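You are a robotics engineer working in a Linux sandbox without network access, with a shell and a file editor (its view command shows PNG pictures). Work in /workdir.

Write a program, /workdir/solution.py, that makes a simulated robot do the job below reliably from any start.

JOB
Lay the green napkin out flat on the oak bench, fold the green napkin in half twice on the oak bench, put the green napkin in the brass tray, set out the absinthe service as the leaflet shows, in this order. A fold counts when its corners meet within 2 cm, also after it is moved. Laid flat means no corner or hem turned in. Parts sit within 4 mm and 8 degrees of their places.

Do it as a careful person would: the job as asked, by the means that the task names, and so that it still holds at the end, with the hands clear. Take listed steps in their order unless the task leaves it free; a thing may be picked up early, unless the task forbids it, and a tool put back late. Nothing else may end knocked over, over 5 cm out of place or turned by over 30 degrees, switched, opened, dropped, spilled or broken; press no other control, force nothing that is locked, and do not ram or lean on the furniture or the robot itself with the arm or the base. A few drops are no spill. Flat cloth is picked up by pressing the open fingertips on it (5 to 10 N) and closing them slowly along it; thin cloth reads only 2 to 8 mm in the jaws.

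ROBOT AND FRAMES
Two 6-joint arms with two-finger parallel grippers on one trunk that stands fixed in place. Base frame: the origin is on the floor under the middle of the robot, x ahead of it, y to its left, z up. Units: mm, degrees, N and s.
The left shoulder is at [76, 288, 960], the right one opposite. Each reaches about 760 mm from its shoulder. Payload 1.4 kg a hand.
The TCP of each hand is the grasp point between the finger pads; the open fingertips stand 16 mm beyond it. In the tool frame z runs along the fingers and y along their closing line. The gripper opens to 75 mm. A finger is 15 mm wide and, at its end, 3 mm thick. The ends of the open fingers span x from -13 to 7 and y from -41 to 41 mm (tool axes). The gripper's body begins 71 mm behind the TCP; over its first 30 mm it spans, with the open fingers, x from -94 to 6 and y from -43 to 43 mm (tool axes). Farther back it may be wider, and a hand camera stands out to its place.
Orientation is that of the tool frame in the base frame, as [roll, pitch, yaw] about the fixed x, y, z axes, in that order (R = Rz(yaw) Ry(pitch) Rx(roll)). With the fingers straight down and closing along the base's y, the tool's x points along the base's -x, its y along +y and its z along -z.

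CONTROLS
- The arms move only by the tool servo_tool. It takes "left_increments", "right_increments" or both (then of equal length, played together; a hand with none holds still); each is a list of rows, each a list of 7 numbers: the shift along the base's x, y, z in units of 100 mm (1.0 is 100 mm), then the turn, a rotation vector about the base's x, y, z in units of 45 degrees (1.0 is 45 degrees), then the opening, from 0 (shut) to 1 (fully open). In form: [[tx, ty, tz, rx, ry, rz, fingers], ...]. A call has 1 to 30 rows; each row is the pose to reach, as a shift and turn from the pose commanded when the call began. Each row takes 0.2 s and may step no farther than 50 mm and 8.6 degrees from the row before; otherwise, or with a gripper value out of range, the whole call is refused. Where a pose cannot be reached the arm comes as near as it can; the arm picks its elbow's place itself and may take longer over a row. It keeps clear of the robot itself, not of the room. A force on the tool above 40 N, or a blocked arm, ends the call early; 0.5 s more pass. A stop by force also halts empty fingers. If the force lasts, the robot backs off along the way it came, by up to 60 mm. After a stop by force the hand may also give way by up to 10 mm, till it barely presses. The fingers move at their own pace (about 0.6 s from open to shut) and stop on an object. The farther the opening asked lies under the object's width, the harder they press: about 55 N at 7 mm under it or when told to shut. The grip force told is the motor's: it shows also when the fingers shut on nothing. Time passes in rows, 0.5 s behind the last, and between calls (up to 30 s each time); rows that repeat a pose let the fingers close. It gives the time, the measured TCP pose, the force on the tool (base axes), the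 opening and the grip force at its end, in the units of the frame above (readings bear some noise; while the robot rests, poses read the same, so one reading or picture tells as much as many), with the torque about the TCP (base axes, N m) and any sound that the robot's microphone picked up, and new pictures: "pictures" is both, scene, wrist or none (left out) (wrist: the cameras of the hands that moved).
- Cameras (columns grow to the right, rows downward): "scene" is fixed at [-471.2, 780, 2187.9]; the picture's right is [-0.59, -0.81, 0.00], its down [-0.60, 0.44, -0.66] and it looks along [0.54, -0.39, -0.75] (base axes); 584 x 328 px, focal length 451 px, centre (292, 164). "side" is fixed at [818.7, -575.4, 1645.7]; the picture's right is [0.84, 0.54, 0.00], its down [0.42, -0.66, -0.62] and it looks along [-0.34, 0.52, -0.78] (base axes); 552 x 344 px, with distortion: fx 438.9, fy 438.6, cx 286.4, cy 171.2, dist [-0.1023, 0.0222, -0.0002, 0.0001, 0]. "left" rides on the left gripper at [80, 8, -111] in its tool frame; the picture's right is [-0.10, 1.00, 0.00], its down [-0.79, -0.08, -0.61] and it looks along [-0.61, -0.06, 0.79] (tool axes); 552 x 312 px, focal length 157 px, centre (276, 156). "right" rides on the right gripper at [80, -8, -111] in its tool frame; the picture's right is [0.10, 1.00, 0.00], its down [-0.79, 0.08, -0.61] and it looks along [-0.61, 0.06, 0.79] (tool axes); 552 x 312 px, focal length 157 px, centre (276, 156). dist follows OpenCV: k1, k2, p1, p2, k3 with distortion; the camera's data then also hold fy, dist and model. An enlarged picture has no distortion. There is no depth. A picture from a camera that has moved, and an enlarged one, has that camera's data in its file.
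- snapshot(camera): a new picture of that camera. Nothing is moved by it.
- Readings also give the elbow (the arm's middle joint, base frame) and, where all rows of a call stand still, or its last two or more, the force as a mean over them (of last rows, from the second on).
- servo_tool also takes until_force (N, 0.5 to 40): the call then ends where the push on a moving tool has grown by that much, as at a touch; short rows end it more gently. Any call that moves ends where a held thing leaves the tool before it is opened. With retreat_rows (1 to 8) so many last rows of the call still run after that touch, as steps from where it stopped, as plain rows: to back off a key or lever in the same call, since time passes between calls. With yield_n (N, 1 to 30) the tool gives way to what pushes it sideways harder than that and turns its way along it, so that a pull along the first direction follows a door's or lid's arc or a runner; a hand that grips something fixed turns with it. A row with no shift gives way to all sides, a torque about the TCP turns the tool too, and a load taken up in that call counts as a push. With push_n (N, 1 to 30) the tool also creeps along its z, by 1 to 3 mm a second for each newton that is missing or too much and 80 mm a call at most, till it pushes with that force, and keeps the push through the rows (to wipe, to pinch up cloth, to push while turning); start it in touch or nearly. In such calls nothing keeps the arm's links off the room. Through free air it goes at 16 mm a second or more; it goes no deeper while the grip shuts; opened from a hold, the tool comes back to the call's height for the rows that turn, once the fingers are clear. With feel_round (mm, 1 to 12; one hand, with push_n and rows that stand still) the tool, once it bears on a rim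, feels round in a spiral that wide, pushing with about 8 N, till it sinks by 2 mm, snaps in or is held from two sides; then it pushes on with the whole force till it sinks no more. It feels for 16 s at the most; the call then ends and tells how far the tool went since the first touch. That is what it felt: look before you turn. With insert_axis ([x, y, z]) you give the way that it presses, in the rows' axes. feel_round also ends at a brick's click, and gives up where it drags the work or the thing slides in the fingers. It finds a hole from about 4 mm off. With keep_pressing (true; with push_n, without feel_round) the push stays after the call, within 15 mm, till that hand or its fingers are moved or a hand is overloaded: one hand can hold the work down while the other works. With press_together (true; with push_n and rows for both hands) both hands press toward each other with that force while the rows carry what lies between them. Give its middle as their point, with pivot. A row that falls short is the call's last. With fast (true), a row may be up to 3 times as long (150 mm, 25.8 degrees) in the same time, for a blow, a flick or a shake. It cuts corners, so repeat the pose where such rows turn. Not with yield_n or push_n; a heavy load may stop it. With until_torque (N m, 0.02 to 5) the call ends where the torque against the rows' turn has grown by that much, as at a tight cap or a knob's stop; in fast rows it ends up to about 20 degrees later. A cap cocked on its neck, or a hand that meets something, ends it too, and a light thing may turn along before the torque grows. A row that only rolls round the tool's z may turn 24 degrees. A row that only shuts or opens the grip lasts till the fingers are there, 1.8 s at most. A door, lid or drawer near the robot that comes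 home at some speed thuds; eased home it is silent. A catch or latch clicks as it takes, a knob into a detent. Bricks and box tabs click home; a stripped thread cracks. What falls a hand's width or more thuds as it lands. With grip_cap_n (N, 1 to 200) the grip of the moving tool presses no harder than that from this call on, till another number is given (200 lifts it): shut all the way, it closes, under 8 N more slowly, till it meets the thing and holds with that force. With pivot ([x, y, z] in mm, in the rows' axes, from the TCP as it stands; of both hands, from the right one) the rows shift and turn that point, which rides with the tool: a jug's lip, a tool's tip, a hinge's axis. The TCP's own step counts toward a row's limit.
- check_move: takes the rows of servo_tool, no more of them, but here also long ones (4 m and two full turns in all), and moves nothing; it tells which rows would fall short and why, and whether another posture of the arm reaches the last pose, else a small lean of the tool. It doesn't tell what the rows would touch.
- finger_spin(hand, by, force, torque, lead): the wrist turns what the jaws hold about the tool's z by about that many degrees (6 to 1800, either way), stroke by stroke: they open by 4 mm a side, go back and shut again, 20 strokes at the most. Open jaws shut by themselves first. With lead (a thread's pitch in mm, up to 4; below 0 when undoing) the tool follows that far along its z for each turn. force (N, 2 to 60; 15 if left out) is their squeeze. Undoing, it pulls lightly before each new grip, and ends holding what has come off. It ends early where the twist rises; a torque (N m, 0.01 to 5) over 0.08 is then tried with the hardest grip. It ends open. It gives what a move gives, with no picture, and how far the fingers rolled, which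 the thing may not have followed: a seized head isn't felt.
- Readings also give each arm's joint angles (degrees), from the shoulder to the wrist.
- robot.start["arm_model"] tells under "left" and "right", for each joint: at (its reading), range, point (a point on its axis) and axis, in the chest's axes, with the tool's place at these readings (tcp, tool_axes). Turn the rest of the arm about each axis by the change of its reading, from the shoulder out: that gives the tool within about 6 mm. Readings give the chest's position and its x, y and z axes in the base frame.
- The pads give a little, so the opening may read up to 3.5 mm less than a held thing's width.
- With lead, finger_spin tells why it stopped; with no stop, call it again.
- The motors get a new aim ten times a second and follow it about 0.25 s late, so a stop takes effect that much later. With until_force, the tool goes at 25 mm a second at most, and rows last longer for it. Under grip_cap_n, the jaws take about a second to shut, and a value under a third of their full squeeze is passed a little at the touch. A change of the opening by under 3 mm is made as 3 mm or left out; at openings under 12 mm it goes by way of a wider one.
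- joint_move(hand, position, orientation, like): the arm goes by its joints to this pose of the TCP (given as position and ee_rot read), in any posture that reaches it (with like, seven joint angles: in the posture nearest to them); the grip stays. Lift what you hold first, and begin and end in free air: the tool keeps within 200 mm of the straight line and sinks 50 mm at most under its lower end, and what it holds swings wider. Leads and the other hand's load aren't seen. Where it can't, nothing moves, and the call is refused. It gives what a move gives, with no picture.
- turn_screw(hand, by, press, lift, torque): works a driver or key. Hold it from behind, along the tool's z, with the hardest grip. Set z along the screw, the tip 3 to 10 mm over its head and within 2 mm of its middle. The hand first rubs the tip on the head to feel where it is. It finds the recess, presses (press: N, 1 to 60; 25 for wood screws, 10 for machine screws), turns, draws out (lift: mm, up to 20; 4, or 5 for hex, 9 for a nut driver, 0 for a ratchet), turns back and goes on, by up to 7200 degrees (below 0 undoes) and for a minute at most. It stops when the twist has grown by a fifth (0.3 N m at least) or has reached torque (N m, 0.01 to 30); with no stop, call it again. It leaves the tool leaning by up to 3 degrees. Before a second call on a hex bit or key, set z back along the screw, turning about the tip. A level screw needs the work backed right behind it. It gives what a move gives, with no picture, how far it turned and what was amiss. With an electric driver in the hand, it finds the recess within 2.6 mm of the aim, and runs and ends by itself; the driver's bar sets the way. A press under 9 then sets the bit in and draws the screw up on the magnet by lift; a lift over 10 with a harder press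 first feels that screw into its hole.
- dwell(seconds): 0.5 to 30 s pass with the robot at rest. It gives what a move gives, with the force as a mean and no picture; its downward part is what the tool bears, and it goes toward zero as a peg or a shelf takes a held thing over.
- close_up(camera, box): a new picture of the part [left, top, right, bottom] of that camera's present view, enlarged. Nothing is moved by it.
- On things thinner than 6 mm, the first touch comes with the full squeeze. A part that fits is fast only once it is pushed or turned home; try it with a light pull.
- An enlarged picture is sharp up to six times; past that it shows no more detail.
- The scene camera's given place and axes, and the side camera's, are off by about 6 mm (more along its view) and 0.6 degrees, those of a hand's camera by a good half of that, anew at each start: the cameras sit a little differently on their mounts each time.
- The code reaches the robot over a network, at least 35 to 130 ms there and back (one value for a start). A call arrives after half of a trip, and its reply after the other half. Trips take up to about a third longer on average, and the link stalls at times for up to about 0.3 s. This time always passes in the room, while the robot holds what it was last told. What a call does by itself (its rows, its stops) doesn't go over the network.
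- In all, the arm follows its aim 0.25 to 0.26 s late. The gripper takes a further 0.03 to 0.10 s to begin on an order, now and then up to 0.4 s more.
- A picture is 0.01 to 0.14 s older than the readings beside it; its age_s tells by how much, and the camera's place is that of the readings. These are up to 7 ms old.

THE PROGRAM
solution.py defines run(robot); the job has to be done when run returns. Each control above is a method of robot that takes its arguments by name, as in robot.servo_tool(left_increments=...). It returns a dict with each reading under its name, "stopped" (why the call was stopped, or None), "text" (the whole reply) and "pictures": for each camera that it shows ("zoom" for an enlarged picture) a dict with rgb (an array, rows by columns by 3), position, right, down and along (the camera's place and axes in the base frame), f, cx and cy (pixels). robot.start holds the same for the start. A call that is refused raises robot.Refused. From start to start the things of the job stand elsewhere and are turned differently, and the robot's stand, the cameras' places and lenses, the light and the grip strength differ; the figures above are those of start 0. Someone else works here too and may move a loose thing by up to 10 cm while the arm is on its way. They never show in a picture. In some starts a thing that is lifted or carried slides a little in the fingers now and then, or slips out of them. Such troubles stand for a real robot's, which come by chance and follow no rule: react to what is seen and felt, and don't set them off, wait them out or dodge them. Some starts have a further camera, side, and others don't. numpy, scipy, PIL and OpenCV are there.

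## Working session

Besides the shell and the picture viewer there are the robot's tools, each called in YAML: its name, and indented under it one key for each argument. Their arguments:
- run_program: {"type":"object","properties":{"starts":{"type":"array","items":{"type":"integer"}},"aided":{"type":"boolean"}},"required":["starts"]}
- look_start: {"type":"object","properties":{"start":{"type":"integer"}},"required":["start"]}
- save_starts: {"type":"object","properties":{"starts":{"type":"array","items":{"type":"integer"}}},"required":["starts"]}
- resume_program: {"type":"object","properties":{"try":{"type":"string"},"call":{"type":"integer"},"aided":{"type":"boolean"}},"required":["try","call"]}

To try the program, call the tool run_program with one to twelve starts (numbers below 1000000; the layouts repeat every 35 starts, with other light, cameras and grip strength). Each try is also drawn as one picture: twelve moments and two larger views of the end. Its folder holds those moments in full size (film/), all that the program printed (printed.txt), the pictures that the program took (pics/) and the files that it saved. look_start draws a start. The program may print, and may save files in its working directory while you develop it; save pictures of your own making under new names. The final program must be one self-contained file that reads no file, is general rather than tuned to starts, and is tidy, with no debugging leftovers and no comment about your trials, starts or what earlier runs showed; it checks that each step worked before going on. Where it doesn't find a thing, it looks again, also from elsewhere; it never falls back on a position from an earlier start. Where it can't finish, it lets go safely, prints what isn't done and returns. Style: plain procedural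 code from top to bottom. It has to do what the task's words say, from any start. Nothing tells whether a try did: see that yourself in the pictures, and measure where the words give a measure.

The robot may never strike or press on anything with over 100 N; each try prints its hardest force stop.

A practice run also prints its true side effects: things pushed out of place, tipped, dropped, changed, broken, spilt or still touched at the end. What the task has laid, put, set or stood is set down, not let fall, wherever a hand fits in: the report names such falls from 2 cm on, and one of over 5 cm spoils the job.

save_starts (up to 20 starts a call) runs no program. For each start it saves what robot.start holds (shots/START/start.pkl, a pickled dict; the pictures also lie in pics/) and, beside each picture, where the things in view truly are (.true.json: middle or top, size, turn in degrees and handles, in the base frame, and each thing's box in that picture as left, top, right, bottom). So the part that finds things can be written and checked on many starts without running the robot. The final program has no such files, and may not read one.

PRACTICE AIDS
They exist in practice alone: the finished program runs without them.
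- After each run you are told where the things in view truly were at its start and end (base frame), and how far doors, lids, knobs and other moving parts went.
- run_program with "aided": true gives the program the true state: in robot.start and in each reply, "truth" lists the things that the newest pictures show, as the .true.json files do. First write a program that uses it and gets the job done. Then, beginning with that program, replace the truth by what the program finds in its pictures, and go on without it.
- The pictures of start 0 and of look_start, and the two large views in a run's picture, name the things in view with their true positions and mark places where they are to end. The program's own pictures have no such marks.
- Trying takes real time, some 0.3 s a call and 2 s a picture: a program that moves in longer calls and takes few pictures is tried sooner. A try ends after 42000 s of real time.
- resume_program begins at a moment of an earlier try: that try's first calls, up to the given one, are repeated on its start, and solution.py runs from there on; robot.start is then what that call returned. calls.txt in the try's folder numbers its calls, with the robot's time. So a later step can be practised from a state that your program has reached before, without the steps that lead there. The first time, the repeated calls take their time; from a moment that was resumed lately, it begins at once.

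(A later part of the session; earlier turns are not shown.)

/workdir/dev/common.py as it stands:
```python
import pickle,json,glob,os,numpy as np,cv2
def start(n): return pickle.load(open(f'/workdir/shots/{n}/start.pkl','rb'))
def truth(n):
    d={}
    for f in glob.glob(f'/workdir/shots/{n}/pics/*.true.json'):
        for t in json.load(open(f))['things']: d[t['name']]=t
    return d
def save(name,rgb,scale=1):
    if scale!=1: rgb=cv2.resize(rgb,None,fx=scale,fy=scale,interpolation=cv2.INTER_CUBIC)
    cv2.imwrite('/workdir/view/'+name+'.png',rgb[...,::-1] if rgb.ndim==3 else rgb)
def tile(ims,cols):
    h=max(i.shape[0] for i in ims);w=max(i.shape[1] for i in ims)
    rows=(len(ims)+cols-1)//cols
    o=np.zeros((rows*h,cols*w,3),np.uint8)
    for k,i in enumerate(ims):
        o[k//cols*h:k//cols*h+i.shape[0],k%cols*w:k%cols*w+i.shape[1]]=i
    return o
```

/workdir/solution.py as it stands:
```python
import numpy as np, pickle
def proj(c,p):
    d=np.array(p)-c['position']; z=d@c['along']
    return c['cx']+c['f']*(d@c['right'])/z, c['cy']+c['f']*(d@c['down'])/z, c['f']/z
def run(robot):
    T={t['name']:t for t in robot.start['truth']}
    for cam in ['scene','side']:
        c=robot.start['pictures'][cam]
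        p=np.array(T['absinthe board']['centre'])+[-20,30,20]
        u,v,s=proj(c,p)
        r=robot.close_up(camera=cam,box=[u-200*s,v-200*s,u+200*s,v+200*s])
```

run_program:
  starts: [4,9,10,15,27,12]
  aided: true

```text
start 4: the program ran to its end; ended at 0 s after 2 calls; force stops 0; side effects: none; picture: runs/004_start4/film.png
truly, at the start (base frame, mm): green napkin middle [499.0, 54.0, 758.0], its own corners [[436.0, 65.0, 736.0], [488.0, -54.0, 736.0], [492.0, 59.0, 806.0], [510.0, 176.0, 736.0]], 18% lying open; oak bench top [587.0, 170.0, 735.0], turned -90.0 degrees; linen tray top [387.0, 324.0, 739.0], turned -74.0 degrees; walnut serving plank middle [527.0, -312.0, 766.0], turned -90.0 degrees; reservoir glass middle [422.0, -111.0, 761.0], turned -13.0 degrees; small carafe middle [427.0, -301.0, 800.0], turned -90.0 degrees; absinthe miniature middle [431.0, -404.0, 784.0], turned 134.0 degrees; dripper bowl middle [303.0, -232.0, 756.0], turned 150.0 degrees; absinthe sugar cube middle [374.0, -320.0, 752.0], turned -172.0 degrees; carafe stopper middle [266.0, -353.0, 759.0], turned -127.0 degrees; stirrer middle [382.0, -423.0, 803.0], turned -90.0 degrees; absinthe board middle [412.0, -311.0, 753.0], turned -90.0 degrees; brass tray middle [387.0, 324.0, 746.0], turned -74.0 degrees
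truly, at the end (base frame, mm): green napkin middle [499.0, 54.0, 758.0], its own corners [[436.0, 65.0, 736.0], [488.0, -54.0, 736.0], [492.0, 59.0, 806.0], [510.0, 176.0, 736.0]], 18% lying open; oak bench top [587.0, 170.0, 735.0], turned -90.0 degrees; linen tray top [387.0, 324.0, 739.0], turned -74.0 degrees; walnut serving plank middle [527.0, -312.0, 766.0], turned -90.0 degrees; reservoir glass middle [422.0, -111.0, 761.0], turned -13.0 degrees; small carafe middle [427.0, -301.0, 800.0], turned -90.0 degrees; absinthe miniature middle [431.0, -404.0, 784.0], turned 134.0 degrees; dripper bowl middle [303.0, -232.0, 756.0], turned 150.0 degrees; absinthe sugar cube middle [374.0, -320.0, 752.0], turned -172.0 degrees; carafe stopper middle [266.0, -353.0, 759.0], turned -127.0 degrees; stirrer middle [382.0, -423.0, 803.0], turned -90.0 degrees; absinthe board middle [412.0, -311.0, 753.0], turned -90.0 degrees; brass tray middle [387.0, 324.0, 746.0], turned -74.0 degrees

start 9: the program ran to its end; ended at 0 s after 2 calls; force stops 0; side effects: none; picture: runs/004_start9/film.png
truly, at the start (base frame, mm): green napkin middle [499.0, 154.0, 758.0], its own corners [[436.0, 165.0, 736.0], [488.0, 46.0, 736.0], [492.0, 159.0, 806.0], [510.0, 276.0, 736.0]], 18% lying open; oak bench top [587.0, 270.0, 735.0], turned -90.0 degrees; linen tray top [419.0, 517.0, 739.0], turned -100.0 degrees; walnut serving plank middle [503.0, -206.0, 766.0], turned -88.0 degrees; reservoir glass middle [273.0, -221.0, 789.0], turned -71.0 degrees; small carafe middle [397.0, -163.0, 800.0], turned 52.0 degrees; absinthe miniature middle [409.0, -300.0, 784.0], turned -5.0 degrees; dripper bowl middle [314.0, -70.0, 754.0], turned -103.0 degrees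; absinthe sugar cube middle [224.0, -132.0, 752.0], turned -5.0 degrees; carafe stopper middle [268.0, -304.0, 759.0], turned 106.0 degrees; stirrer middle [363.0, -326.0, 803.0], turned -88.0 degrees; absinthe board middle [388.0, -211.0, 753.0], turned -88.0 degrees; brass tray middle [419.0, 517.0, 746.0], turned -100.0 degrees
truly, at the end (base frame, mm): green napkin middle [499.0, 154.0, 758.0], its own corners [[436.0, 165.0, 736.0], [488.0, 46.0, 736.0], [492.0, 159.0, 806.0], [510.0, 276.0, 736.0]], 18% lying open; oak bench top [587.0, 270.0, 735.0], turned -90.0 degrees; linen tray top [419.0, 517.0, 739.0], turned -100.0 degrees; walnut serving plank middle [503.0, -206.0, 766.0], turned -88.0 degrees; reservoir glass middle [273.0, -221.0, 789.0], turned -71.0 degrees; small carafe middle [397.0, -163.0, 800.0], turned 52.0 degrees; absinthe miniature middle [409.0, -300.0, 784.0], turned -5.0 degrees; dripper bowl middle [314.0, -70.0, 754.0], turned -103.0 degrees; absinthe sugar cube middle [224.0, -132.0, 752.0], turned -5.0 degrees; carafe stopper middle [268.0, -304.0, 759.0], turned 106.0 degrees; stirrer middle [363.0, -326.0, 803.0], turned -88.0 degrees; absinthe board middle [388.0, -211.0, 753.0], turned -88.0 degrees; brass tray middle [419.0, 517.0, 746.0], turned -100.0 degrees

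start 10: the program ran to its end; ended at 0 s after 2 calls; force stops 0; side effects: none; picture: runs/004_start10/film.png
truly, at the start (base frame, mm): green napkin middle [499.0, 104.0, 758.0], its own corners [[436.0, 115.0, 736.0], [488.0, -4.0, 736.0], [492.0, 109.0, 806.0], [510.0, 226.0, 736.0]], 18% lying open; oak bench top [587.0, 220.0, 735.0], turned -90.0 degrees; linen tray top [417.0, 377.0, 739.0], turned -98.0 degrees; walnut serving plank middle [500.0, -268.0, 766.0], turned -91.0 degrees; reservoir glass middle [394.0, -59.0, 761.0], turned -4.0 degrees; small carafe middle [366.0, -264.0, 800.0], turned 10.0 degrees; absinthe miniature middle [225.0, -335.0, 784.0], turned -56.0 degrees; dripper bowl middle [280.0, -205.0, 756.0], turned 155.0 degrees; absinthe sugar cube middle [294.0, -139.0, 752.0], turned -36.0 degrees; carafe stopper middle [243.0, -395.0, 759.0], turned 180.0 degrees; stirrer middle [354.0, -379.0, 803.0], turned -91.0 degrees; absinthe board middle [385.0, -267.0, 753.0], turned -91.0 degrees; brass tray middle [417.0, 377.0, 746.0], turned -98.0 degrees
truly, at the end (base frame, mm): green napkin middle [499.0, 104.0, 758.0], its own corners [[436.0, 115.0, 736.0], [488.0, -4.0, 736.0], [492.0, 109.0, 806.0], [510.0, 226.0, 736.0]], 18% lying open; oak bench top [587.0, 220.0, 735.0], turned -90.0 degrees; linen tray top [417.0, 377.0, 739.0], turned -98.0 degrees; walnut serving plank middle [500.0, -268.0, 766.0], turned -91.0 degrees; reservoir glass middle [394.0, -59.0, 761.0], turned -4.0 degrees; small carafe middle [366.0, -264.0, 800.0], turned 10.0 degrees; absinthe miniature middle [225.0, -335.0, 784.0], turned -56.0 degrees; dripper bowl middle [280.0, -205.0, 756.0], turned 155.0 degrees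; absinthe sugar cube middle [294.0, -139.0, 752.0], turned -36.0 degrees; carafe stopper middle [243.0, -395.0, 759.0], turned 180.0 degrees; stirrer middle [354.0, -379.0, 803.0], turned -91.0 degrees; absinthe board middle [385.0, -267.0, 753.0], turned -91.0 degrees; brass tray middle [417.0, 377.0, 746.0], turned -98.0 degrees

start 15: the program ran to its end; ended at 0 s after 2 calls; force stops 0; side effects: none; picture: runs/004_start15/film.png
truly, at the start (base frame, mm): green napkin middle [449.0, 4.0, 758.0], its own corners [[386.0, 15.0, 736.0], [438.0, -104.0, 736.0], [442.0, 9.0, 806.0], [460.0, 126.0, 736.0]], 18% lying open; oak bench top [537.0, 120.0, 735.0], turned -90.0 degrees; linen tray top [352.0, 366.0, 739.0], turned -99.0 degrees; walnut serving plank middle [484.0, -396.0, 766.0], turned 90.0 degrees; reservoir glass middle [411.0, -159.0, 761.0], turned -166.0 degrees; small carafe middle [348.0, -381.0, 800.0], turned 120.0 degrees; absinthe miniature middle [199.0, -177.0, 750.0], turned -179.0 degrees; dripper bowl middle [270.0, -280.0, 756.0], turned -90.0 degrees; absinthe sugar cube middle [204.0, -309.0, 752.0], turned -35.0 degrees; carafe stopper middle [210.0, -396.0, 759.0], turned 121.0 degrees; stirrer middle [315.0, -479.0, 804.0], turned -90.0 degrees; absinthe board middle [345.0, -365.0, 753.0], turned -90.0 degrees; small wooden bin middle [668.0, -365.0, 772.0], turned -58.0 degrees; brass tray middle [352.0, 366.0, 746.0], turned -99.0 degrees
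truly, at the end (base frame, mm): green napkin middle [449.0, 4.0, 758.0], its own corners [[386.0, 15.0, 736.0], [438.0, -104.0, 736.0], [442.0, 9.0, 806.0], [460.0, 126.0, 736.0]], 18% lying open; oak bench top [537.0, 120.0, 735.0], turned -90.0 degrees; linen tray top [352.0, 366.0, 739.0], turned -99.0 degrees; walnut serving plank middle [484.0, -396.0, 766.0], turned 90.0 degrees; reservoir glass middle [411.0, -159.0, 761.0], turned -166.0 degrees; small carafe middle [348.0, -381.0, 800.0], turned 120.0 degrees; absinthe miniature middle [199.0, -177.0, 750.0], turned -179.0 degrees; dripper bowl middle [270.0, -280.0, 756.0], turned -90.0 degrees; absinthe sugar cube middle [204.0, -309.0, 752.0], turned -35.0 degrees; carafe stopper middle [210.0, -396.0, 759.0], turned 121.0 degrees; stirrer middle [315.0, -479.0, 804.0], turned -90.0 degrees; absinthe board middle [345.0, -365.0, 753.0], turned -90.0 degrees; small wooden bin middle [668.0, -365.0, 772.0], turned -58.0 degrees; brass tray middle [352.0, 366.0, 746.0], turned -99.0 degrees

start 27: the program ran to its end; ended at 0 s after 2 calls; force stops 0; side effects: none; picture: runs/004_start27/film.png
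truly, at the start (base frame, mm): green napkin middle [499.0, 104.0, 758.0], its own corners [[436.0, 115.0, 736.0], [488.0, -4.0, 736.0], [492.0, 109.0, 806.0], [510.0, 226.0, 736.0]], 18% lying open; oak bench top [587.0, 220.0, 735.0], turned -90.0 degrees; linen tray top [421.0, 426.0, 739.0], turned -103.0 degrees; walnut serving plank middle [515.0, -254.0, 766.0], turned -89.0 degrees; reservoir glass middle [260.0, -373.0, 789.0], turned -162.0 degrees; small carafe middle [414.0, -246.0, 800.0], turned -89.0 degrees; absinthe miniature middle [252.0, -254.0, 784.0], turned -124.0 degrees; dripper bowl middle [408.0, -168.0, 756.0], turned -14.0 degrees; absinthe sugar cube middle [353.0, -321.0, 752.0], turned -43.0 degrees; carafe stopper middle [285.0, -72.0, 750.0], turned 121.0 degrees; stirrer middle [372.0, -370.0, 803.0], turned -89.0 degrees; absinthe board middle [400.0, -256.0, 753.0], turned -89.0 degrees
truly, at the end (base frame, mm): green napkin middle [499.0, 104.0, 758.0], its own corners [[436.0, 115.0, 736.0], [488.0, -4.0, 736.0], [492.0, 109.0, 806.0], [510.0, 226.0, 736.0]], 18% lying open; oak bench top [587.0, 220.0, 735.0], turned -90.0 degrees; linen tray top [421.0, 426.0, 739.0], turned -103.0 degrees; walnut serving plank middle [515.0, -254.0, 766.0], turned -89.0 degrees; reservoir glass middle [260.0, -373.0, 789.0], turned -162.0 degrees; small carafe middle [414.0, -246.0, 800.0], turned -89.0 degrees; absinthe miniature middle [252.0, -254.0, 784.0], turned -124.0 degrees; dripper bowl middle [408.0, -168.0, 756.0], turned -14.0 degrees; absinthe sugar cube middle [353.0, -321.0, 752.0], turned -43.0 degrees; carafe stopper middle [285.0, -72.0, 750.0], turned 121.0 degrees; stirrer middle [372.0, -370.0, 803.0], turned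 -89.0 degrees; absinthe board middle [400.0, -256.0, 753.0], turned -89.0 degrees

start 12: the program ran to its end; ended at 0 s after 2 calls; force stops 0; side effects: none; picture: runs/004_start12/film.png
truly, at the start (base frame, mm): green napkin middle [499.0, 104.0, 758.0], its own corners [[436.0, 115.0, 736.0], [488.0, -4.0, 736.0], [492.0, 109.0, 806.0], [510.0, 226.0, 736.0]], 18% lying open; oak bench top [587.0, 220.0, 735.0], turned -90.0 degrees; linen tray top [393.0, 393.0, 739.0], turned -65.0 degrees; walnut serving plank middle [502.0, -284.0, 766.0], turned -98.0 degrees; reservoir glass middle [402.0, -166.0, 789.0], turned -92.0 degrees; small carafe middle [385.0, -250.0, 800.0], turned -136.0 degrees; absinthe miniature middle [267.0, -246.0, 784.0], turned 146.0 degrees; dripper bowl middle [288.0, -116.0, 754.0], turned -153.0 degrees; absinthe sugar cube middle [359.0, -334.0, 752.0], turned -178.0 degrees; carafe stopper middle [252.0, -350.0, 759.0], turned -88.0 degrees; stirrer middle [351.0, -371.0, 803.0], turned -92.0 degrees; absinthe board middle [384.0, -260.0, 753.0], turned -92.0 degrees; brass tray middle [393.0, 393.0, 746.0], turned -65.0 degrees
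truly, at the end (base frame, mm): green napkin middle [499.0, 104.0, 758.0], its own corners [[436.0, 115.0, 736.0], [488.0, -4.0, 736.0], [492.0, 109.0, 806.0], [510.0, 226.0, 736.0]], 18% lying open; oak bench top [587.0, 220.0, 735.0], turned -90.0 degrees; linen tray top [393.0, 393.0, 739.0], turned -65.0 degrees; walnut serving plank middle [502.0, -284.0, 766.0], turned -98.0 degrees; reservoir glass middle [402.0, -166.0, 789.0], turned -92.0 degrees; small carafe middle [385.0, -250.0, 800.0], turned -136.0 degrees; absinthe miniature middle [267.0, -246.0, 784.0], turned 146.0 degrees; dripper bowl middle [288.0, -116.0, 754.0], turned -153.0 degrees; absinthe sugar cube middle [359.0, -334.0, 752.0], turned -178.0 degrees; carafe stopper middle [252.0, -350.0, 759.0], turned -88.0 degrees; stirrer middle [351.0, -371.0, 803.0], turned -92.0 degrees; absinthe board middle [384.0, -260.0, 753.0], turned -92.0 degrees; brass tray middle [393.0, 393.0, 746.0], turned -65.0 degrees
```

```bash
cd /workdir/dev; python3 -c "
from common import *
fs=sorted(glob.glob('../runs/004_start*/pics/*zoom*.png'))
print(fs)
ims=[cv2.imread(f)[...,::-1] for f in fs]
ims=[i[:,i.shape[1]//2-190:i.shape[1]//2+190] for i in ims]
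save('z',tile(ims,4),1.25)
"
```

```text
['../runs/004_start10/pics/001_zoom.png', '../runs/004_start10/pics/002_zoom.png', '../runs/004_start12/pics/001_zoom.png', '../runs/004_start12/pics/002_zoom.png', '../runs/004_start15/pics/001_zoom.png', '../runs/004_start15/pics/002_zoom.png', '../runs/004_start27/pics/001_zoom.png', '../runs/004_start27/pics/002_zoom.png', '../runs/004_start4/pics/001_zoom.png', '../runs/004_start4/pics/002_zoom.png', '../runs/004_start9/pics/001_zoom.png', '../runs/004_start9/pics/002_zoom.png']
```

View /workdir/view/z.png

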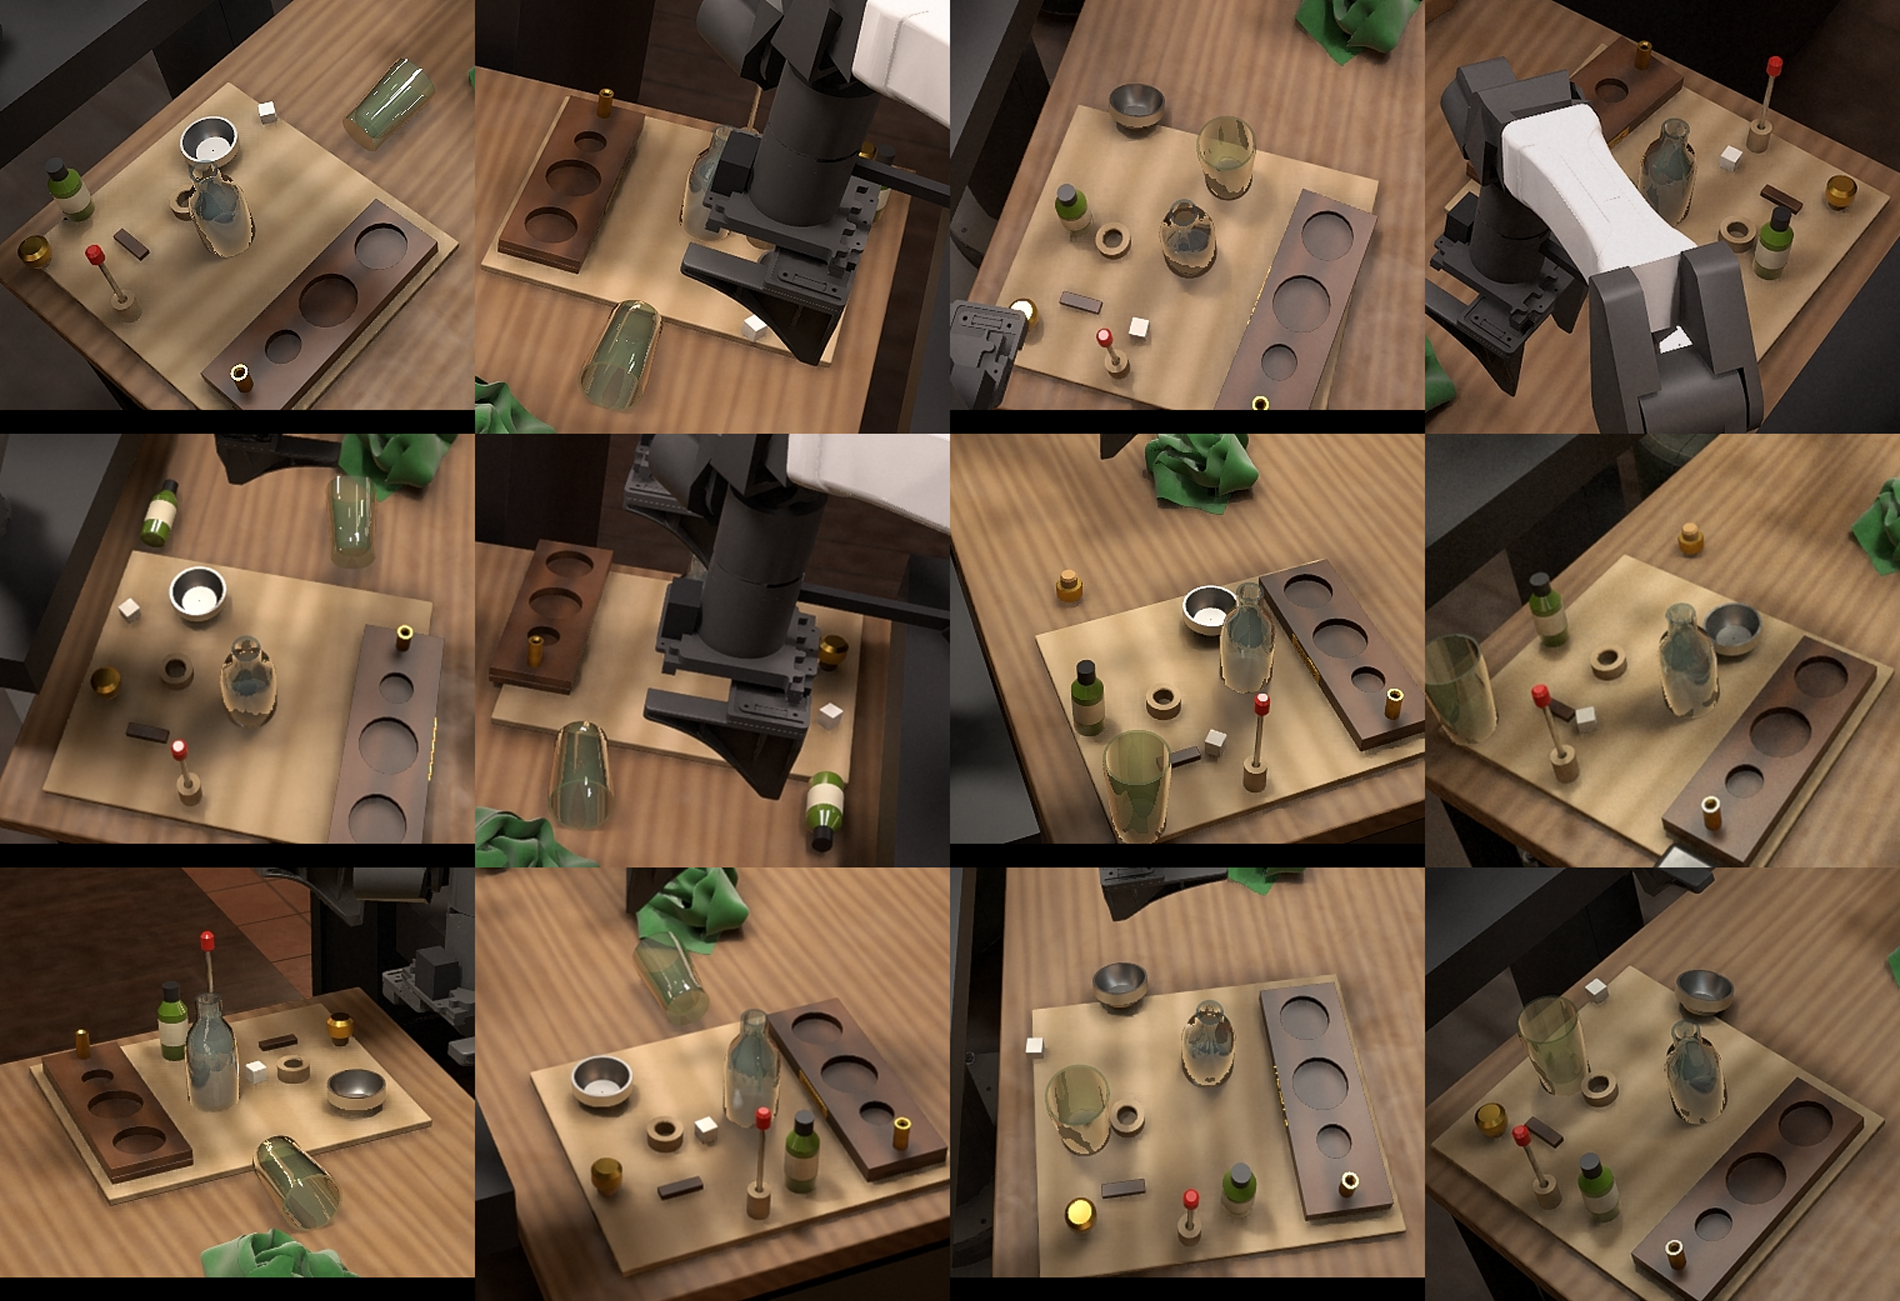

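```bash
cd /workdir
cat > dev/base.py <<'E'
import numpy as np, cv2, pickle, time
from scipy.spatial.transform import Rotation as Rot

S = {}

def rot(axis, deg):
    axis = np.asarray(axis, float)
    return Rot.from_rotvec(axis / np.linalg.norm(axis) * np.radians(deg)).as_matrix()

def rotvec(R):
    return np.degrees(Rot.from_matrix(R).as_rotvec())

def from_rotvec(v):
    return Rot.from_rotvec(np.radians(v)).as_matrix()

DOWN = np.diag([-1.0, 1.0, -1.0])
X, Y, Z = np.eye(3)

def tool_axes(yaw=0.0, lean=0.0):
    return rot(Z, yaw) @ rot(Y, -lean) @ DOWN

def note(r, kind=''):
    if 'left_position' in r:
        S['r'] = r
    S['log'].append((kind, {k: v for k, v in r.items() if k != 'pictures'}, {c: {a: b for a, b in p.items() if a != 'rgb'} for c, p in r.get('pictures', {}).items()}, {h: (S['cmd'][h][0].copy(), S['cmd'][h][1].copy()) for h in S['cmd']}))
    return r

def pose(hand):
    r = S['r']
    return np.array(r[hand + '_position'], float), Rot.from_euler('xyz', r[hand + '_ee_rot'], degrees=True).as_matrix()

def begin(robot):
    S.clear()
    S.update(robot=robot, r=robot.start, log=[], cmd={}, grip={})
    for h in ('left', 'right'):
        S['cmd'][h] = pose(h)
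        S['grip'][h] = min(1.0, robot.start[h + '_opening'] / 75)
    note(robot.start, 'start')

def play(paths, **kw):
    """paths: hand -> list of (p, R, grip) commanded poses"""
    n = max(len(v) for v in paths.values())
    for i in range(0, n, 30):
        args = {}
        for h, path in paths.items():
            path = (path + [path[-1]] * (n - len(path)))[i:i + 30]
            p0, R0 = S['cmd'][h]
            args[h + '_increments'] = [[float(v) for v in (*((p - p0) / 100), *(rotvec(R @ R0.T) / 45), g)] for p, R, g in path]
            S['cmd'][h] = (np.array(path[-1][0], float), path[-1][1])
            S['grip'][h] = path[-1][2]
        k = dict(kw)
        if i + 30 < n:
            k.pop('pictures', None)
        r = note(S['robot'].servo_tool(**args, **k), 'servo')
        if r['stopped']:
            print('stopped:', r['stopped'])
            for h in paths:
                S['cmd'][h] = pose(h)
            break
    return r

def line(p0, R0, p1, R1, g, step=30, turn=7, n=None):
    w = rotvec(R1 @ R0.T)
    n = n or max(1, int(np.ceil(max(np.linalg.norm(p1 - p0) / step, np.linalg.norm(w) / turn))))
    return [(p0 + (p1 - p0) * k / n, from_rotvec(w * k / n) @ R0, g) for k in range(1, n + 1)]

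def go(hand, p=None, R=None, g=None, step=30, hold=0, **kw):
    p0, R0 = S['cmd'][hand]
    path = line(p0, R0, p0 if p is None else np.array(p, float), R0 if R is None else R, S['grip'][hand] if g is None else g, step)
    return play({hand: path + [path[-1]] * hold}, **kw)

def show(hand, tag=''):
    p, R = pose(hand); pc, Rc = S['cmd'][hand]; r = S['r']
    print(f"{tag} t={r['t']} {hand} p={p.round(1)} lag={(p - pc).round(1)} rlag={rotvec(R @ Rc.T).round(1)} F={r[hand + '_force']} open={r[hand + '_opening']} gf={r[hand + '_gripper_force']} q={r[hand + '_joint angles']}")

def snap(cam):
    return note(S['robot'].snapshot(camera=cam), 'snap')['pictures'][cam]

def zoom(cam, box):
    return note(S['robot'].close_up(camera=cam, box=[float(v) for v in box]), 'zoom')['pictures']['zoom']

def project(c, p):
    d = np.asarray(p, float) - c['position']
    z = d @ c['along']
    return np.stack([c['cx'] + c['f'] * (d @ c['right']) / z, c['cy'] + c['f'] * (d @ c['down']) / z], -1)

def zoom_at(cam, c, p, r):
    u, v = project(c, p)
    s = r * c['f'] / ((np.asarray(p, float) - c['position']) @ c['along'])
    return zoom(cam, [u - s, v - s, u + s, v + s])

def dump():
    pickle.dump(S['log'], open('log.pkl', 'wb'))
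E
cat > dev/mk.sh <<'E'
#!/bin/bash
# usage: mk.sh file1 file2 ... ; reads the run() part from stdin
cd /workdir/dev; cat "$@" - > /workdir/solution.py; python3 -m py_compile /workdir/solution.py
E
chmod +x dev/mk.sh
dev/mk.sh base.py <<'E'
def run(robot):
    begin(robot)
    t0=time.time()
    r=go('right',[300,-300,1000],tool_axes(0,0),hold=2,pictures='wrist'); show('right'); print(r['text']); print(r.get('truth')[:3])
    r=go('right',[300,-300,1000],tool_axes(0,-35),hold=2,pictures='wrist'); show('right')
    r=go('right',[380,-300,950],tool_axes(0,-35),hold=2,pictures='wrist'); show('right')
    r=go('right',[420,-260,900],tool_axes(0,0),hold=2,pictures='wrist'); show('right')
    r=go('right',[500,-260,900],tool_axes(0,0),hold=2,pictures='wrist'); show('right')
    r=go('right',[500,-260,900],tool_axes(80,0),hold=2,pictures='wrist'); show('right')
    r=go('right',[400,-260,900],tool_axes(-80,0),hold=2,pictures='wrist'); show('right')
    for k in range(6):
        go('right',S['cmd']['right'][0]+[1,0,0],hold=1); show('right')
    for k in range(6):
        go('right',S['cmd']['right'][0]-[1,0,0],hold=1); show('right')
    r=go('left',[520,200,1000],tool_axes(0,0),hold=2,pictures='wrist'); show('left')
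    c=r['pictures']['left']
    zoom_at('left',c,[800,220,830],170)
    r=robot.check_move(left_increments=[[2,0,0,0,0,0,1]]); print(r['text'])
    print(time.time()-t0)
    dump()
E
```

```text
(no output)
```

run_program:
  starts: [0]
  aided: true

```text
start 0: the program ran to its end; ended at 31 s after 22 calls; force stops 0; side effects: none; picture: runs/005_start0/film.png
truly, at the start (base frame, mm): green napkin middle [499.0, 104.0, 758.0], its own corners [[436.0, 115.0, 736.0], [488.0, -4.0, 736.0], [492.0, 109.0, 806.0], [510.0, 226.0, 736.0]], 18% lying open; oak bench top [587.0, 220.0, 735.0], turned -90.0 degrees; linen tray top [439.0, 413.0, 739.0], turned -93.0 degrees; walnut serving plank middle [515.0, -259.0, 766.0], turned -91.0 degrees; reservoir glass middle [247.0, -173.0, 789.0], turned 176.0 degrees; small carafe middle [411.0, -188.0, 800.0], turned -63.0 degrees; absinthe miniature middle [394.0, -285.0, 784.0], turned -148.0 degrees; dripper bowl middle [282.0, -248.0, 756.0], turned -173.0 degrees; absinthe sugar cube middle [304.0, -149.0, 752.0], turned -151.0 degrees; carafe stopper middle [294.0, -391.0, 759.0], turned 71.0 degrees; stirrer middle [369.0, -371.0, 803.0], turned -91.0 degrees; absinthe board middle [401.0, -258.0, 753.0], turned -91.0 degrees; brass tray middle [439.0, 413.0, 746.0], turned -93.0 degrees
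truly, at the end (base frame, mm): green napkin middle [499.0, 104.0, 758.0], its own corners [[436.0, 115.0, 736.0], [488.0, -4.0, 736.0], [492.0, 109.0, 806.0], [510.0, 226.0, 736.0]], 18% lying open; oak bench top [587.0, 220.0, 735.0], turned -90.0 degrees; linen tray top [439.0, 413.0, 739.0], turned -93.0 degrees; walnut serving plank middle [515.0, -259.0, 766.0], turned -91.0 degrees; reservoir glass middle [247.0, -173.0, 789.0], turned 176.0 degrees; small carafe middle [411.0, -188.0, 800.0], turned -63.0 degrees; absinthe miniature middle [394.0, -285.0, 784.0], turned -148.0 degrees; dripper bowl middle [282.0, -248.0, 756.0], turned -173.0 degrees; absinthe sugar cube middle [304.0, -149.0, 752.0], turned -151.0 degrees; carafe stopper middle [294.0, -391.0, 759.0], turned 71.0 degrees; stirrer middle [369.0, -371.0, 803.0], turned -91.0 degrees; absinthe board middle [401.0, -258.0, 753.0], turned -91.0 degrees; brass tray middle [439.0, 413.0, 746.0], turned -93.0 degrees; small wooden bin middle [753.0, -331.0, 772.0], turned -85.0 degrees
.2 -0.9 -0.5] rlag=[-24.4  -4.7   0.2] F=[-1.4, -1.4, 0.4] open=75.0 gf=0.0 q=[11.7, 16.6, 0.0, 103.3, 60.4, 114.9, 91.6]
 t=18.6 right p=[ 396.9 -260.9  899.1] lag=[-4.1 -0.9 -0.9] rlag=[-24.5  -4.6   0.1] F=[-1.9, -1.4, -0.8] open=75.0 gf=0.0 q=[11.7, 16.7, 0.0, 103.2, 60.5, 114.9, 91.7]
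 t=19.5 right p=[ 399.1 -260.2  900. ] lag=[-2.9 -0.2  0. ] rlag=[-24.5  -4.7   0.1] F=[-1.5, -0.3, -0.8] open=75.0 gf=0.0 q=[11.7, 17.1, 0.0, 102.6, 60.7, 114.9, 91.7]
 t=20.5 right p=[ 400.  -260.1  901.2] lag=[-3.  -0.1  1.2] rlag=[-24.4  -4.8   0.1] F=[-2.1, -1.3, -0.4] open=75.0 gf=0.0 q=[11.7, 17.2, 0.0, 102.2, 60.9, 114.9, 91.7]
 t=21.4 right p=[ 401.4 -259.9  900.6] lag=[-2.6  0.1  0.6] rlag=[-24.4  -4.8   0.1] F=[-2.8, -1.4, -0.1] open=75.0 gf=0.1 q=[11.7, 17.5, 0.0, 101.8, 61.0, 114.9, 91.7]
 t=22.4 right p=[ 402.  -259.9  900.7] lag=[-3.   0.1  0.7] rlag=[-24.4  -4.8   0.1] F=[-1.9, -2.1, -0.5] open=75.0 gf=0.0 q=[11.7, 17.6, 0.0, 101.7, 61.0, 114.9, 91.7]
 t=23.4 right p=[ 402.8 -259.7  899.5] lag=[-3.2  0.3 -0.5] rlag=[-24.5  -4.6   0.1] F=[-1.8, -1.1, -0.6] open=75.0 gf=0.0 q=[11.7, 18.0, 0.0, 101.5, 61.0, 114.9, 91.7]
 t=24.3 right p=[ 402.8 -259.7  899.5] lag=[-2.2  0.3 -0.5] rlag=[-24.5  -4.7   0.1] F=[-1.6, -1.1, -0.3] open=75.0 gf=0.0 q=[11.7, 17.9, 0.0, 101.5, 61.0, 114.9, 91.7]
 t=25.3 right p=[ 402.8 -259.7  899.5] lag=[-1.2  0.3 -0.5] rlag=[-24.5  -4.7   0.1] F=[-0.4, -0.1, 0.2] open=75.0 gf=0.0 q=[11.7, 17.9, 0.0, 101.5, 61.0, 114.9, 91.7]
 t=26.2 right p=[ 402.6 -259.7  899.6] lag=[-0.4  0.3 -0.4] rlag=[-24.5  -4.6   0.1] F=[-0.1, -0.2, -0.3] open=75.0 gf=0.0 q=[11.8, 17.9, 0.0, 101.5, 61.0, 114.9, 91.7]
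 t=27.2 right p=[ 402.7 -259.7  899.6] lag=[ 0.7  0.3 -0.4] rlag=[-24.5  -4.7   0.1] F=[-0.5, -0.7, 0.1] open=75.0 gf=0.0 q=[11.8, 17.9, 0.0, 101.5, 61.0, 114.9, 91.7]
 t=28.2 right p=[ 402.7 -259.7  899.6] lag=[ 1.7  0.3 -0.4] rlag=[-24.5  -4.7   0.1] F=[-0.1, -0.9, -0.8] open=75.0 gf=0.1 q=[11.7, 17.9, 0.0, 101.5, 61.0, 114.9, 91.7]
 t=29.1 right p=[ 402.7 -259.6  899.6] lag=[ 2.7  0.4 -0.4] rlag=[-24.5  -4.7   0.1] F=[-0.7, 0.1, 0.0] open=75.0 gf=0.1 q=[11.8, 17.9, 0.0, 101.5, 61.0, 114.9, 91.8]
 t=30.5 left p=[419.7 138.2 982.3] lag=[-100.3  -61.8  -17.7] rlag=[-0.3 -2.5  0.9] F=[-1.9, 1.1, -0.7] open=75.0 gf=0.0 q=[22.0, 36.7, 0.0, 55.0, 85.9, 90.7, 22.9]
left hand would fall short: row 1 (row 1: joint 4 at its end (1 is at the shoulder); short by 196.0 mm and 0.0 degrees; no clear posture reaches the last pose from here)
28.244824409484863
```

```bash
cd /workdir; ls runs/005_start0 runs/005_start0/pics | head -40; head -c 5500 runs/005_start0/printed.txt
```

```text
runs/005_start0:
calls.txt
film
film.png
log.pkl
pics
printed.txt
solution.py

runs/005_start0/pics:
000_left.json
000_left.png
000_right.json
000_right.png
000_scene.json
000_scene.png
000_side.json
000_side.png
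001_right.json
001_right.png
002_right.json
002_right.png
003_right.json
003_right.png
005_right.json
005_right.png
006_right.json
006_right.png
007_right.json
007_right.png
009_right.json
009_right.png
025_left.json
025_left.png
026_zoom.json
026_zoom.png
 t=2.4 right p=[ 297.1 -301.6  998.2] lag=[-2.9 -1.6 -1.8] rlag=[ 0.3 -0.5  0.4] F=[-1.0, 0.0, -1.4] open=75.0 gf=0.1 q=[-0.5, 1.6, 0.0, 98.8, 79.2, 89.7, -0.9]
t: 2.4
left_position: [325.0, 85.4, 961.2]
left_ee_rot: [179.6, 0.6, 179.3]
left_force: [1.0, 0.4, -0.1]
left_mean force: [0.0, 0.1, -0.11]
left_ft_torque: [0.0, 0.01, 0.02]
left_opening: 75.0
left_gripper_force: 0.1
left_joint angles: [35.1, 23.0, 0.0, 81.1, 75.7, 90.6, 34.4]
left_elbow: [161.0, 228.9, 1202.9]
right_position: [297.1, -301.6, 998.2]
right_ee_rot: [179.7, 0.5, -179.6]
right_force: [-1.0, 0.0, -1.4]
right_mean force: [-1.09, 0.17, -0.89]
right_ft_torque: [-0.04, -0.01, 0.01]
right_opening: 75.0
right_gripper_force: 0.1
right_joint angles: [-0.5, 1.6, 0.0, 98.8, 79.2, 89.7, -0.9]
right_elbow: [86.9, -300.0, 1224.0]
right joints allow a turn about the tool's z of: [120.0, -120.0]
chest position: [0.1, 0.0, 960.2]
chest axes: [[1.0, 0.0, 0.0], [0.0, 1.0, 0.0], [0.0, 0.0, 1.0]]
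[{'name': 'green napkin', 'centre': [499.0, 104.0, 758.0], 'corners': [[466.0, 238.0, 746.0], [427.0, 36.0, 747.0], [541.0, 16.0, 765.0], [537.0, 234.0, 747.0]], 'top_z': 806.0, 'own_corners': [[436.0, 115.0, 736.0], [488.0, -4.0, 736.0], [492.0, 109.0, 806.0], [510.0, 226.0, 736.0]], 'lies_open': 0.18}, {'name': 'oak bench', 'top': [587.0, 220.0, 735.0], 'size': [1290.0, 800.0], 'yaw': -90.0}, {'name': 'linen tray', 'top': [439.0, 413.0, 739.0], 'size': [236.0, 236.0], 'yaw': -93.0}]
 t=3.4 right p=[ 300.  -301.3  996.7] lag=[ 0.  -1.3 -3.3] rlag=[  0.3 -26.7   0.1] F=[-1.2, 0.1, -0.4] open=75.0 gf=0.1 q=[-0.4, 10.0, 0.0, 91.9, 86.4, 89.7, -0.6]
 t=5.1 right p=[ 374.5 -301.4  953.7] lag=[-5.5 -1.4  3.7] rlag=[  0.3 -25.6   0.1] F=[-2.4, -1.0, 0.1] open=75.0 gf=0.0 q=[-0.3, 28.3, 0.0, 77.5, 83.6, 89.7, -0.5]
 t=7.1 right p=[ 419.5 -260.9  894.4] lag=[-0.5 -0.9 -5.6] rlag=[  0.5 -24.    0.5] F=[3.1, 0.3, 1.6] open=75.0 gf=0.1 q=[6.5, 10.3, 0.0, 113.8, 31.9, 92.1, 5.5]
 t=8.7 right p=[ 497.9 -257.1  900. ] lag=[-2.1  2.9  0. ] rlag=[  0.6 -26.5  -0.2] F=[-2.0, 0.0, -1.1] open=75.0 gf=0.1 q=[5.8, 24.3, 0.0, 94.6, 34.7, 92.1, 5.6]
 t=12.0 right p=[ 498.8 -259.9  903.7] lag=[-1.2  0.1  3.7] rlag=[24.9 -5.2 -0.3] F=[-2.1, -0.3, 0.4] open=75.0 gf=0.0 q=[1.3, 35.3, 0.0, 75.1, 63.4, 65.4, -77.1]
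 t=17.6 right p=[ 396.8 -260.9  899.5] lag=[-3.2 -0.9 -0.5] rlag=[-24.4  -4.7   0.2] F=[-1.4, -1.4, 0.4] open=75.0 gf=0.0 q=[11.7, 16.6, 0.0, 103.3, 60.4, 114.9, 91.6]
 t=18.6 right p=[ 396.9 -260.9  899.1] lag=[-4.1 -0.9 -0.9] rlag=[-24.5  -4.6   0.1] F=[-1.9, -1.4, -0.8] open=75.0 gf=0.0 q=[11.7, 16.7, 0.0, 103.2, 60.5, 114.9, 91.7]
 t=19.5 right p=[ 399.1 -260.2  900. ] lag=[-2.9 -0.2  0. ] rlag=[-24.5  -4.7   0.1] F=[-1.5, -0.3, -0.8] open=75.0 gf=0.0 q=[11.7, 17.1, 0.0, 102.6, 60.7, 114.9, 91.7]
 t=20.5 right p=[ 400.  -260.1  901.2] lag=[-3.  -0.1  1.2] rlag=[-24.4  -4.8   0.1] F=[-2.1, -1.3, -0.4] open=75.0 gf=0.0 q=[11.7, 17.2, 0.0, 102.2, 60.9, 114.9, 91.7]
 t=21.4 right p=[ 401.4 -259.9  900.6] lag=[-2.6  0.1  0.6] rlag=[-24.4  -4.8   0.1] F=[-2.8, -1.4, -0.1] open=75.0 gf=0.1 q=[11.7, 17.5, 0.0, 101.8, 61.0, 114.9, 91.7]
 t=22.4 right p=[ 402.  -259.9  900.7] lag=[-3.   0.1  0.7] rlag=[-24.4  -4.8   0.1] F=[-1.9, -2.1, -0.5] open=75.0 gf=0.0 q=[11.7, 17.6, 0.0, 101.7, 61.0, 114.9, 91.7]
 t=23.4 right p=[ 402.8 -259.7  899.5] lag=[-3.2  0.3 -0.5] rlag=[-24.5  -4.6   0.1] F=[-1.8, -1.1, -0.6] open=75.0 gf=0.0 q=[11.7, 18.0, 0.0, 101.5, 61.0, 114.9, 91.7]
 t=24.3 right p=[ 402.8 -259.7  899.5] lag=[-2.2  0.3 -0.5] rlag=[-24.5  -4.7   0.1] F=[-1.6, -1.1, -0.3] open=75.0 gf=0.0 q=[11.7, 17.9, 0.0, 101.5, 61.0, 114.9, 91.7]
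 t=25.3 right p=[ 402.8 -259.7  899.5] lag=[-1.2  0.3 -0.5] rlag=[-24.5  -4.7   0.1] F=[-0.4, -0.1, 0.2] open=75.0 gf=0.0 q=[11.7, 17.9, 0.0, 101.5, 61.0, 114.9, 91.7]
 t=26.2 right p=[ 402.6 -259.7  899.6] lag=[-0.4  0.3 -0.4] rlag=[-24.5  -4.6   0.1] F=[-0.1, -0.2, -0.3] open=75.0 gf=0.0 q=[11.8, 17.9, 0.0, 101.5, 61.0, 114.9, 91.7]
 t=27.2 right p=[ 402.7 -259.7  899.6] lag=[ 0.7  0.3 -0.4] rlag=[-24.5  -4.7   0.1] F=[-0.5, -0.7, 0.1] open=75.0 gf=0.0 q=[11.8, 17.9, 0.0, 101.5, 61.0, 114.9, 91.7]
 t=28.2 right p=[ 402.7 -259.7  899.6] lag=[ 1.7  0.3 -0.4] rlag=[-24.5  -4.7   0.1] F=[-0.1, -0.9, -0.8] open=75.0 gf=0.1 q=[11.7, 17.9, 0.0, 101.5, 61.0, 114.9, 91.7]
 t=29.1 right p=[ 402.7 -259.6  899.6] lag=[ 2.7  0.4 -0.4] rlag=[-24.5  -4.7   0.1] F=[-0.7, 0.1, 0.0] open=75.0 gf=0.1 q=[11.8, 17.9, 0.0, 101.5, 61.0, 114.9, 91.8]
 t=30.5 left p=[419.7 138.2 982.3] lag=[-100.3  -61.8  -17.7] rlag=[-0.3 -2.5  0.9] F=[-1.9, 1.1, -0.7] open=75.0 gf=0.0 q=[22.0, 36.7, 0.0, 55.0, 85.9, 90.7, 22.9]
left hand would fall short: row 1 (row 1: joint 4 at its end (1 is at the shoulder); short by 196.0 mm and 0.0 degrees; no clear posture reaches the last pose from here)
28.244824409484863
```

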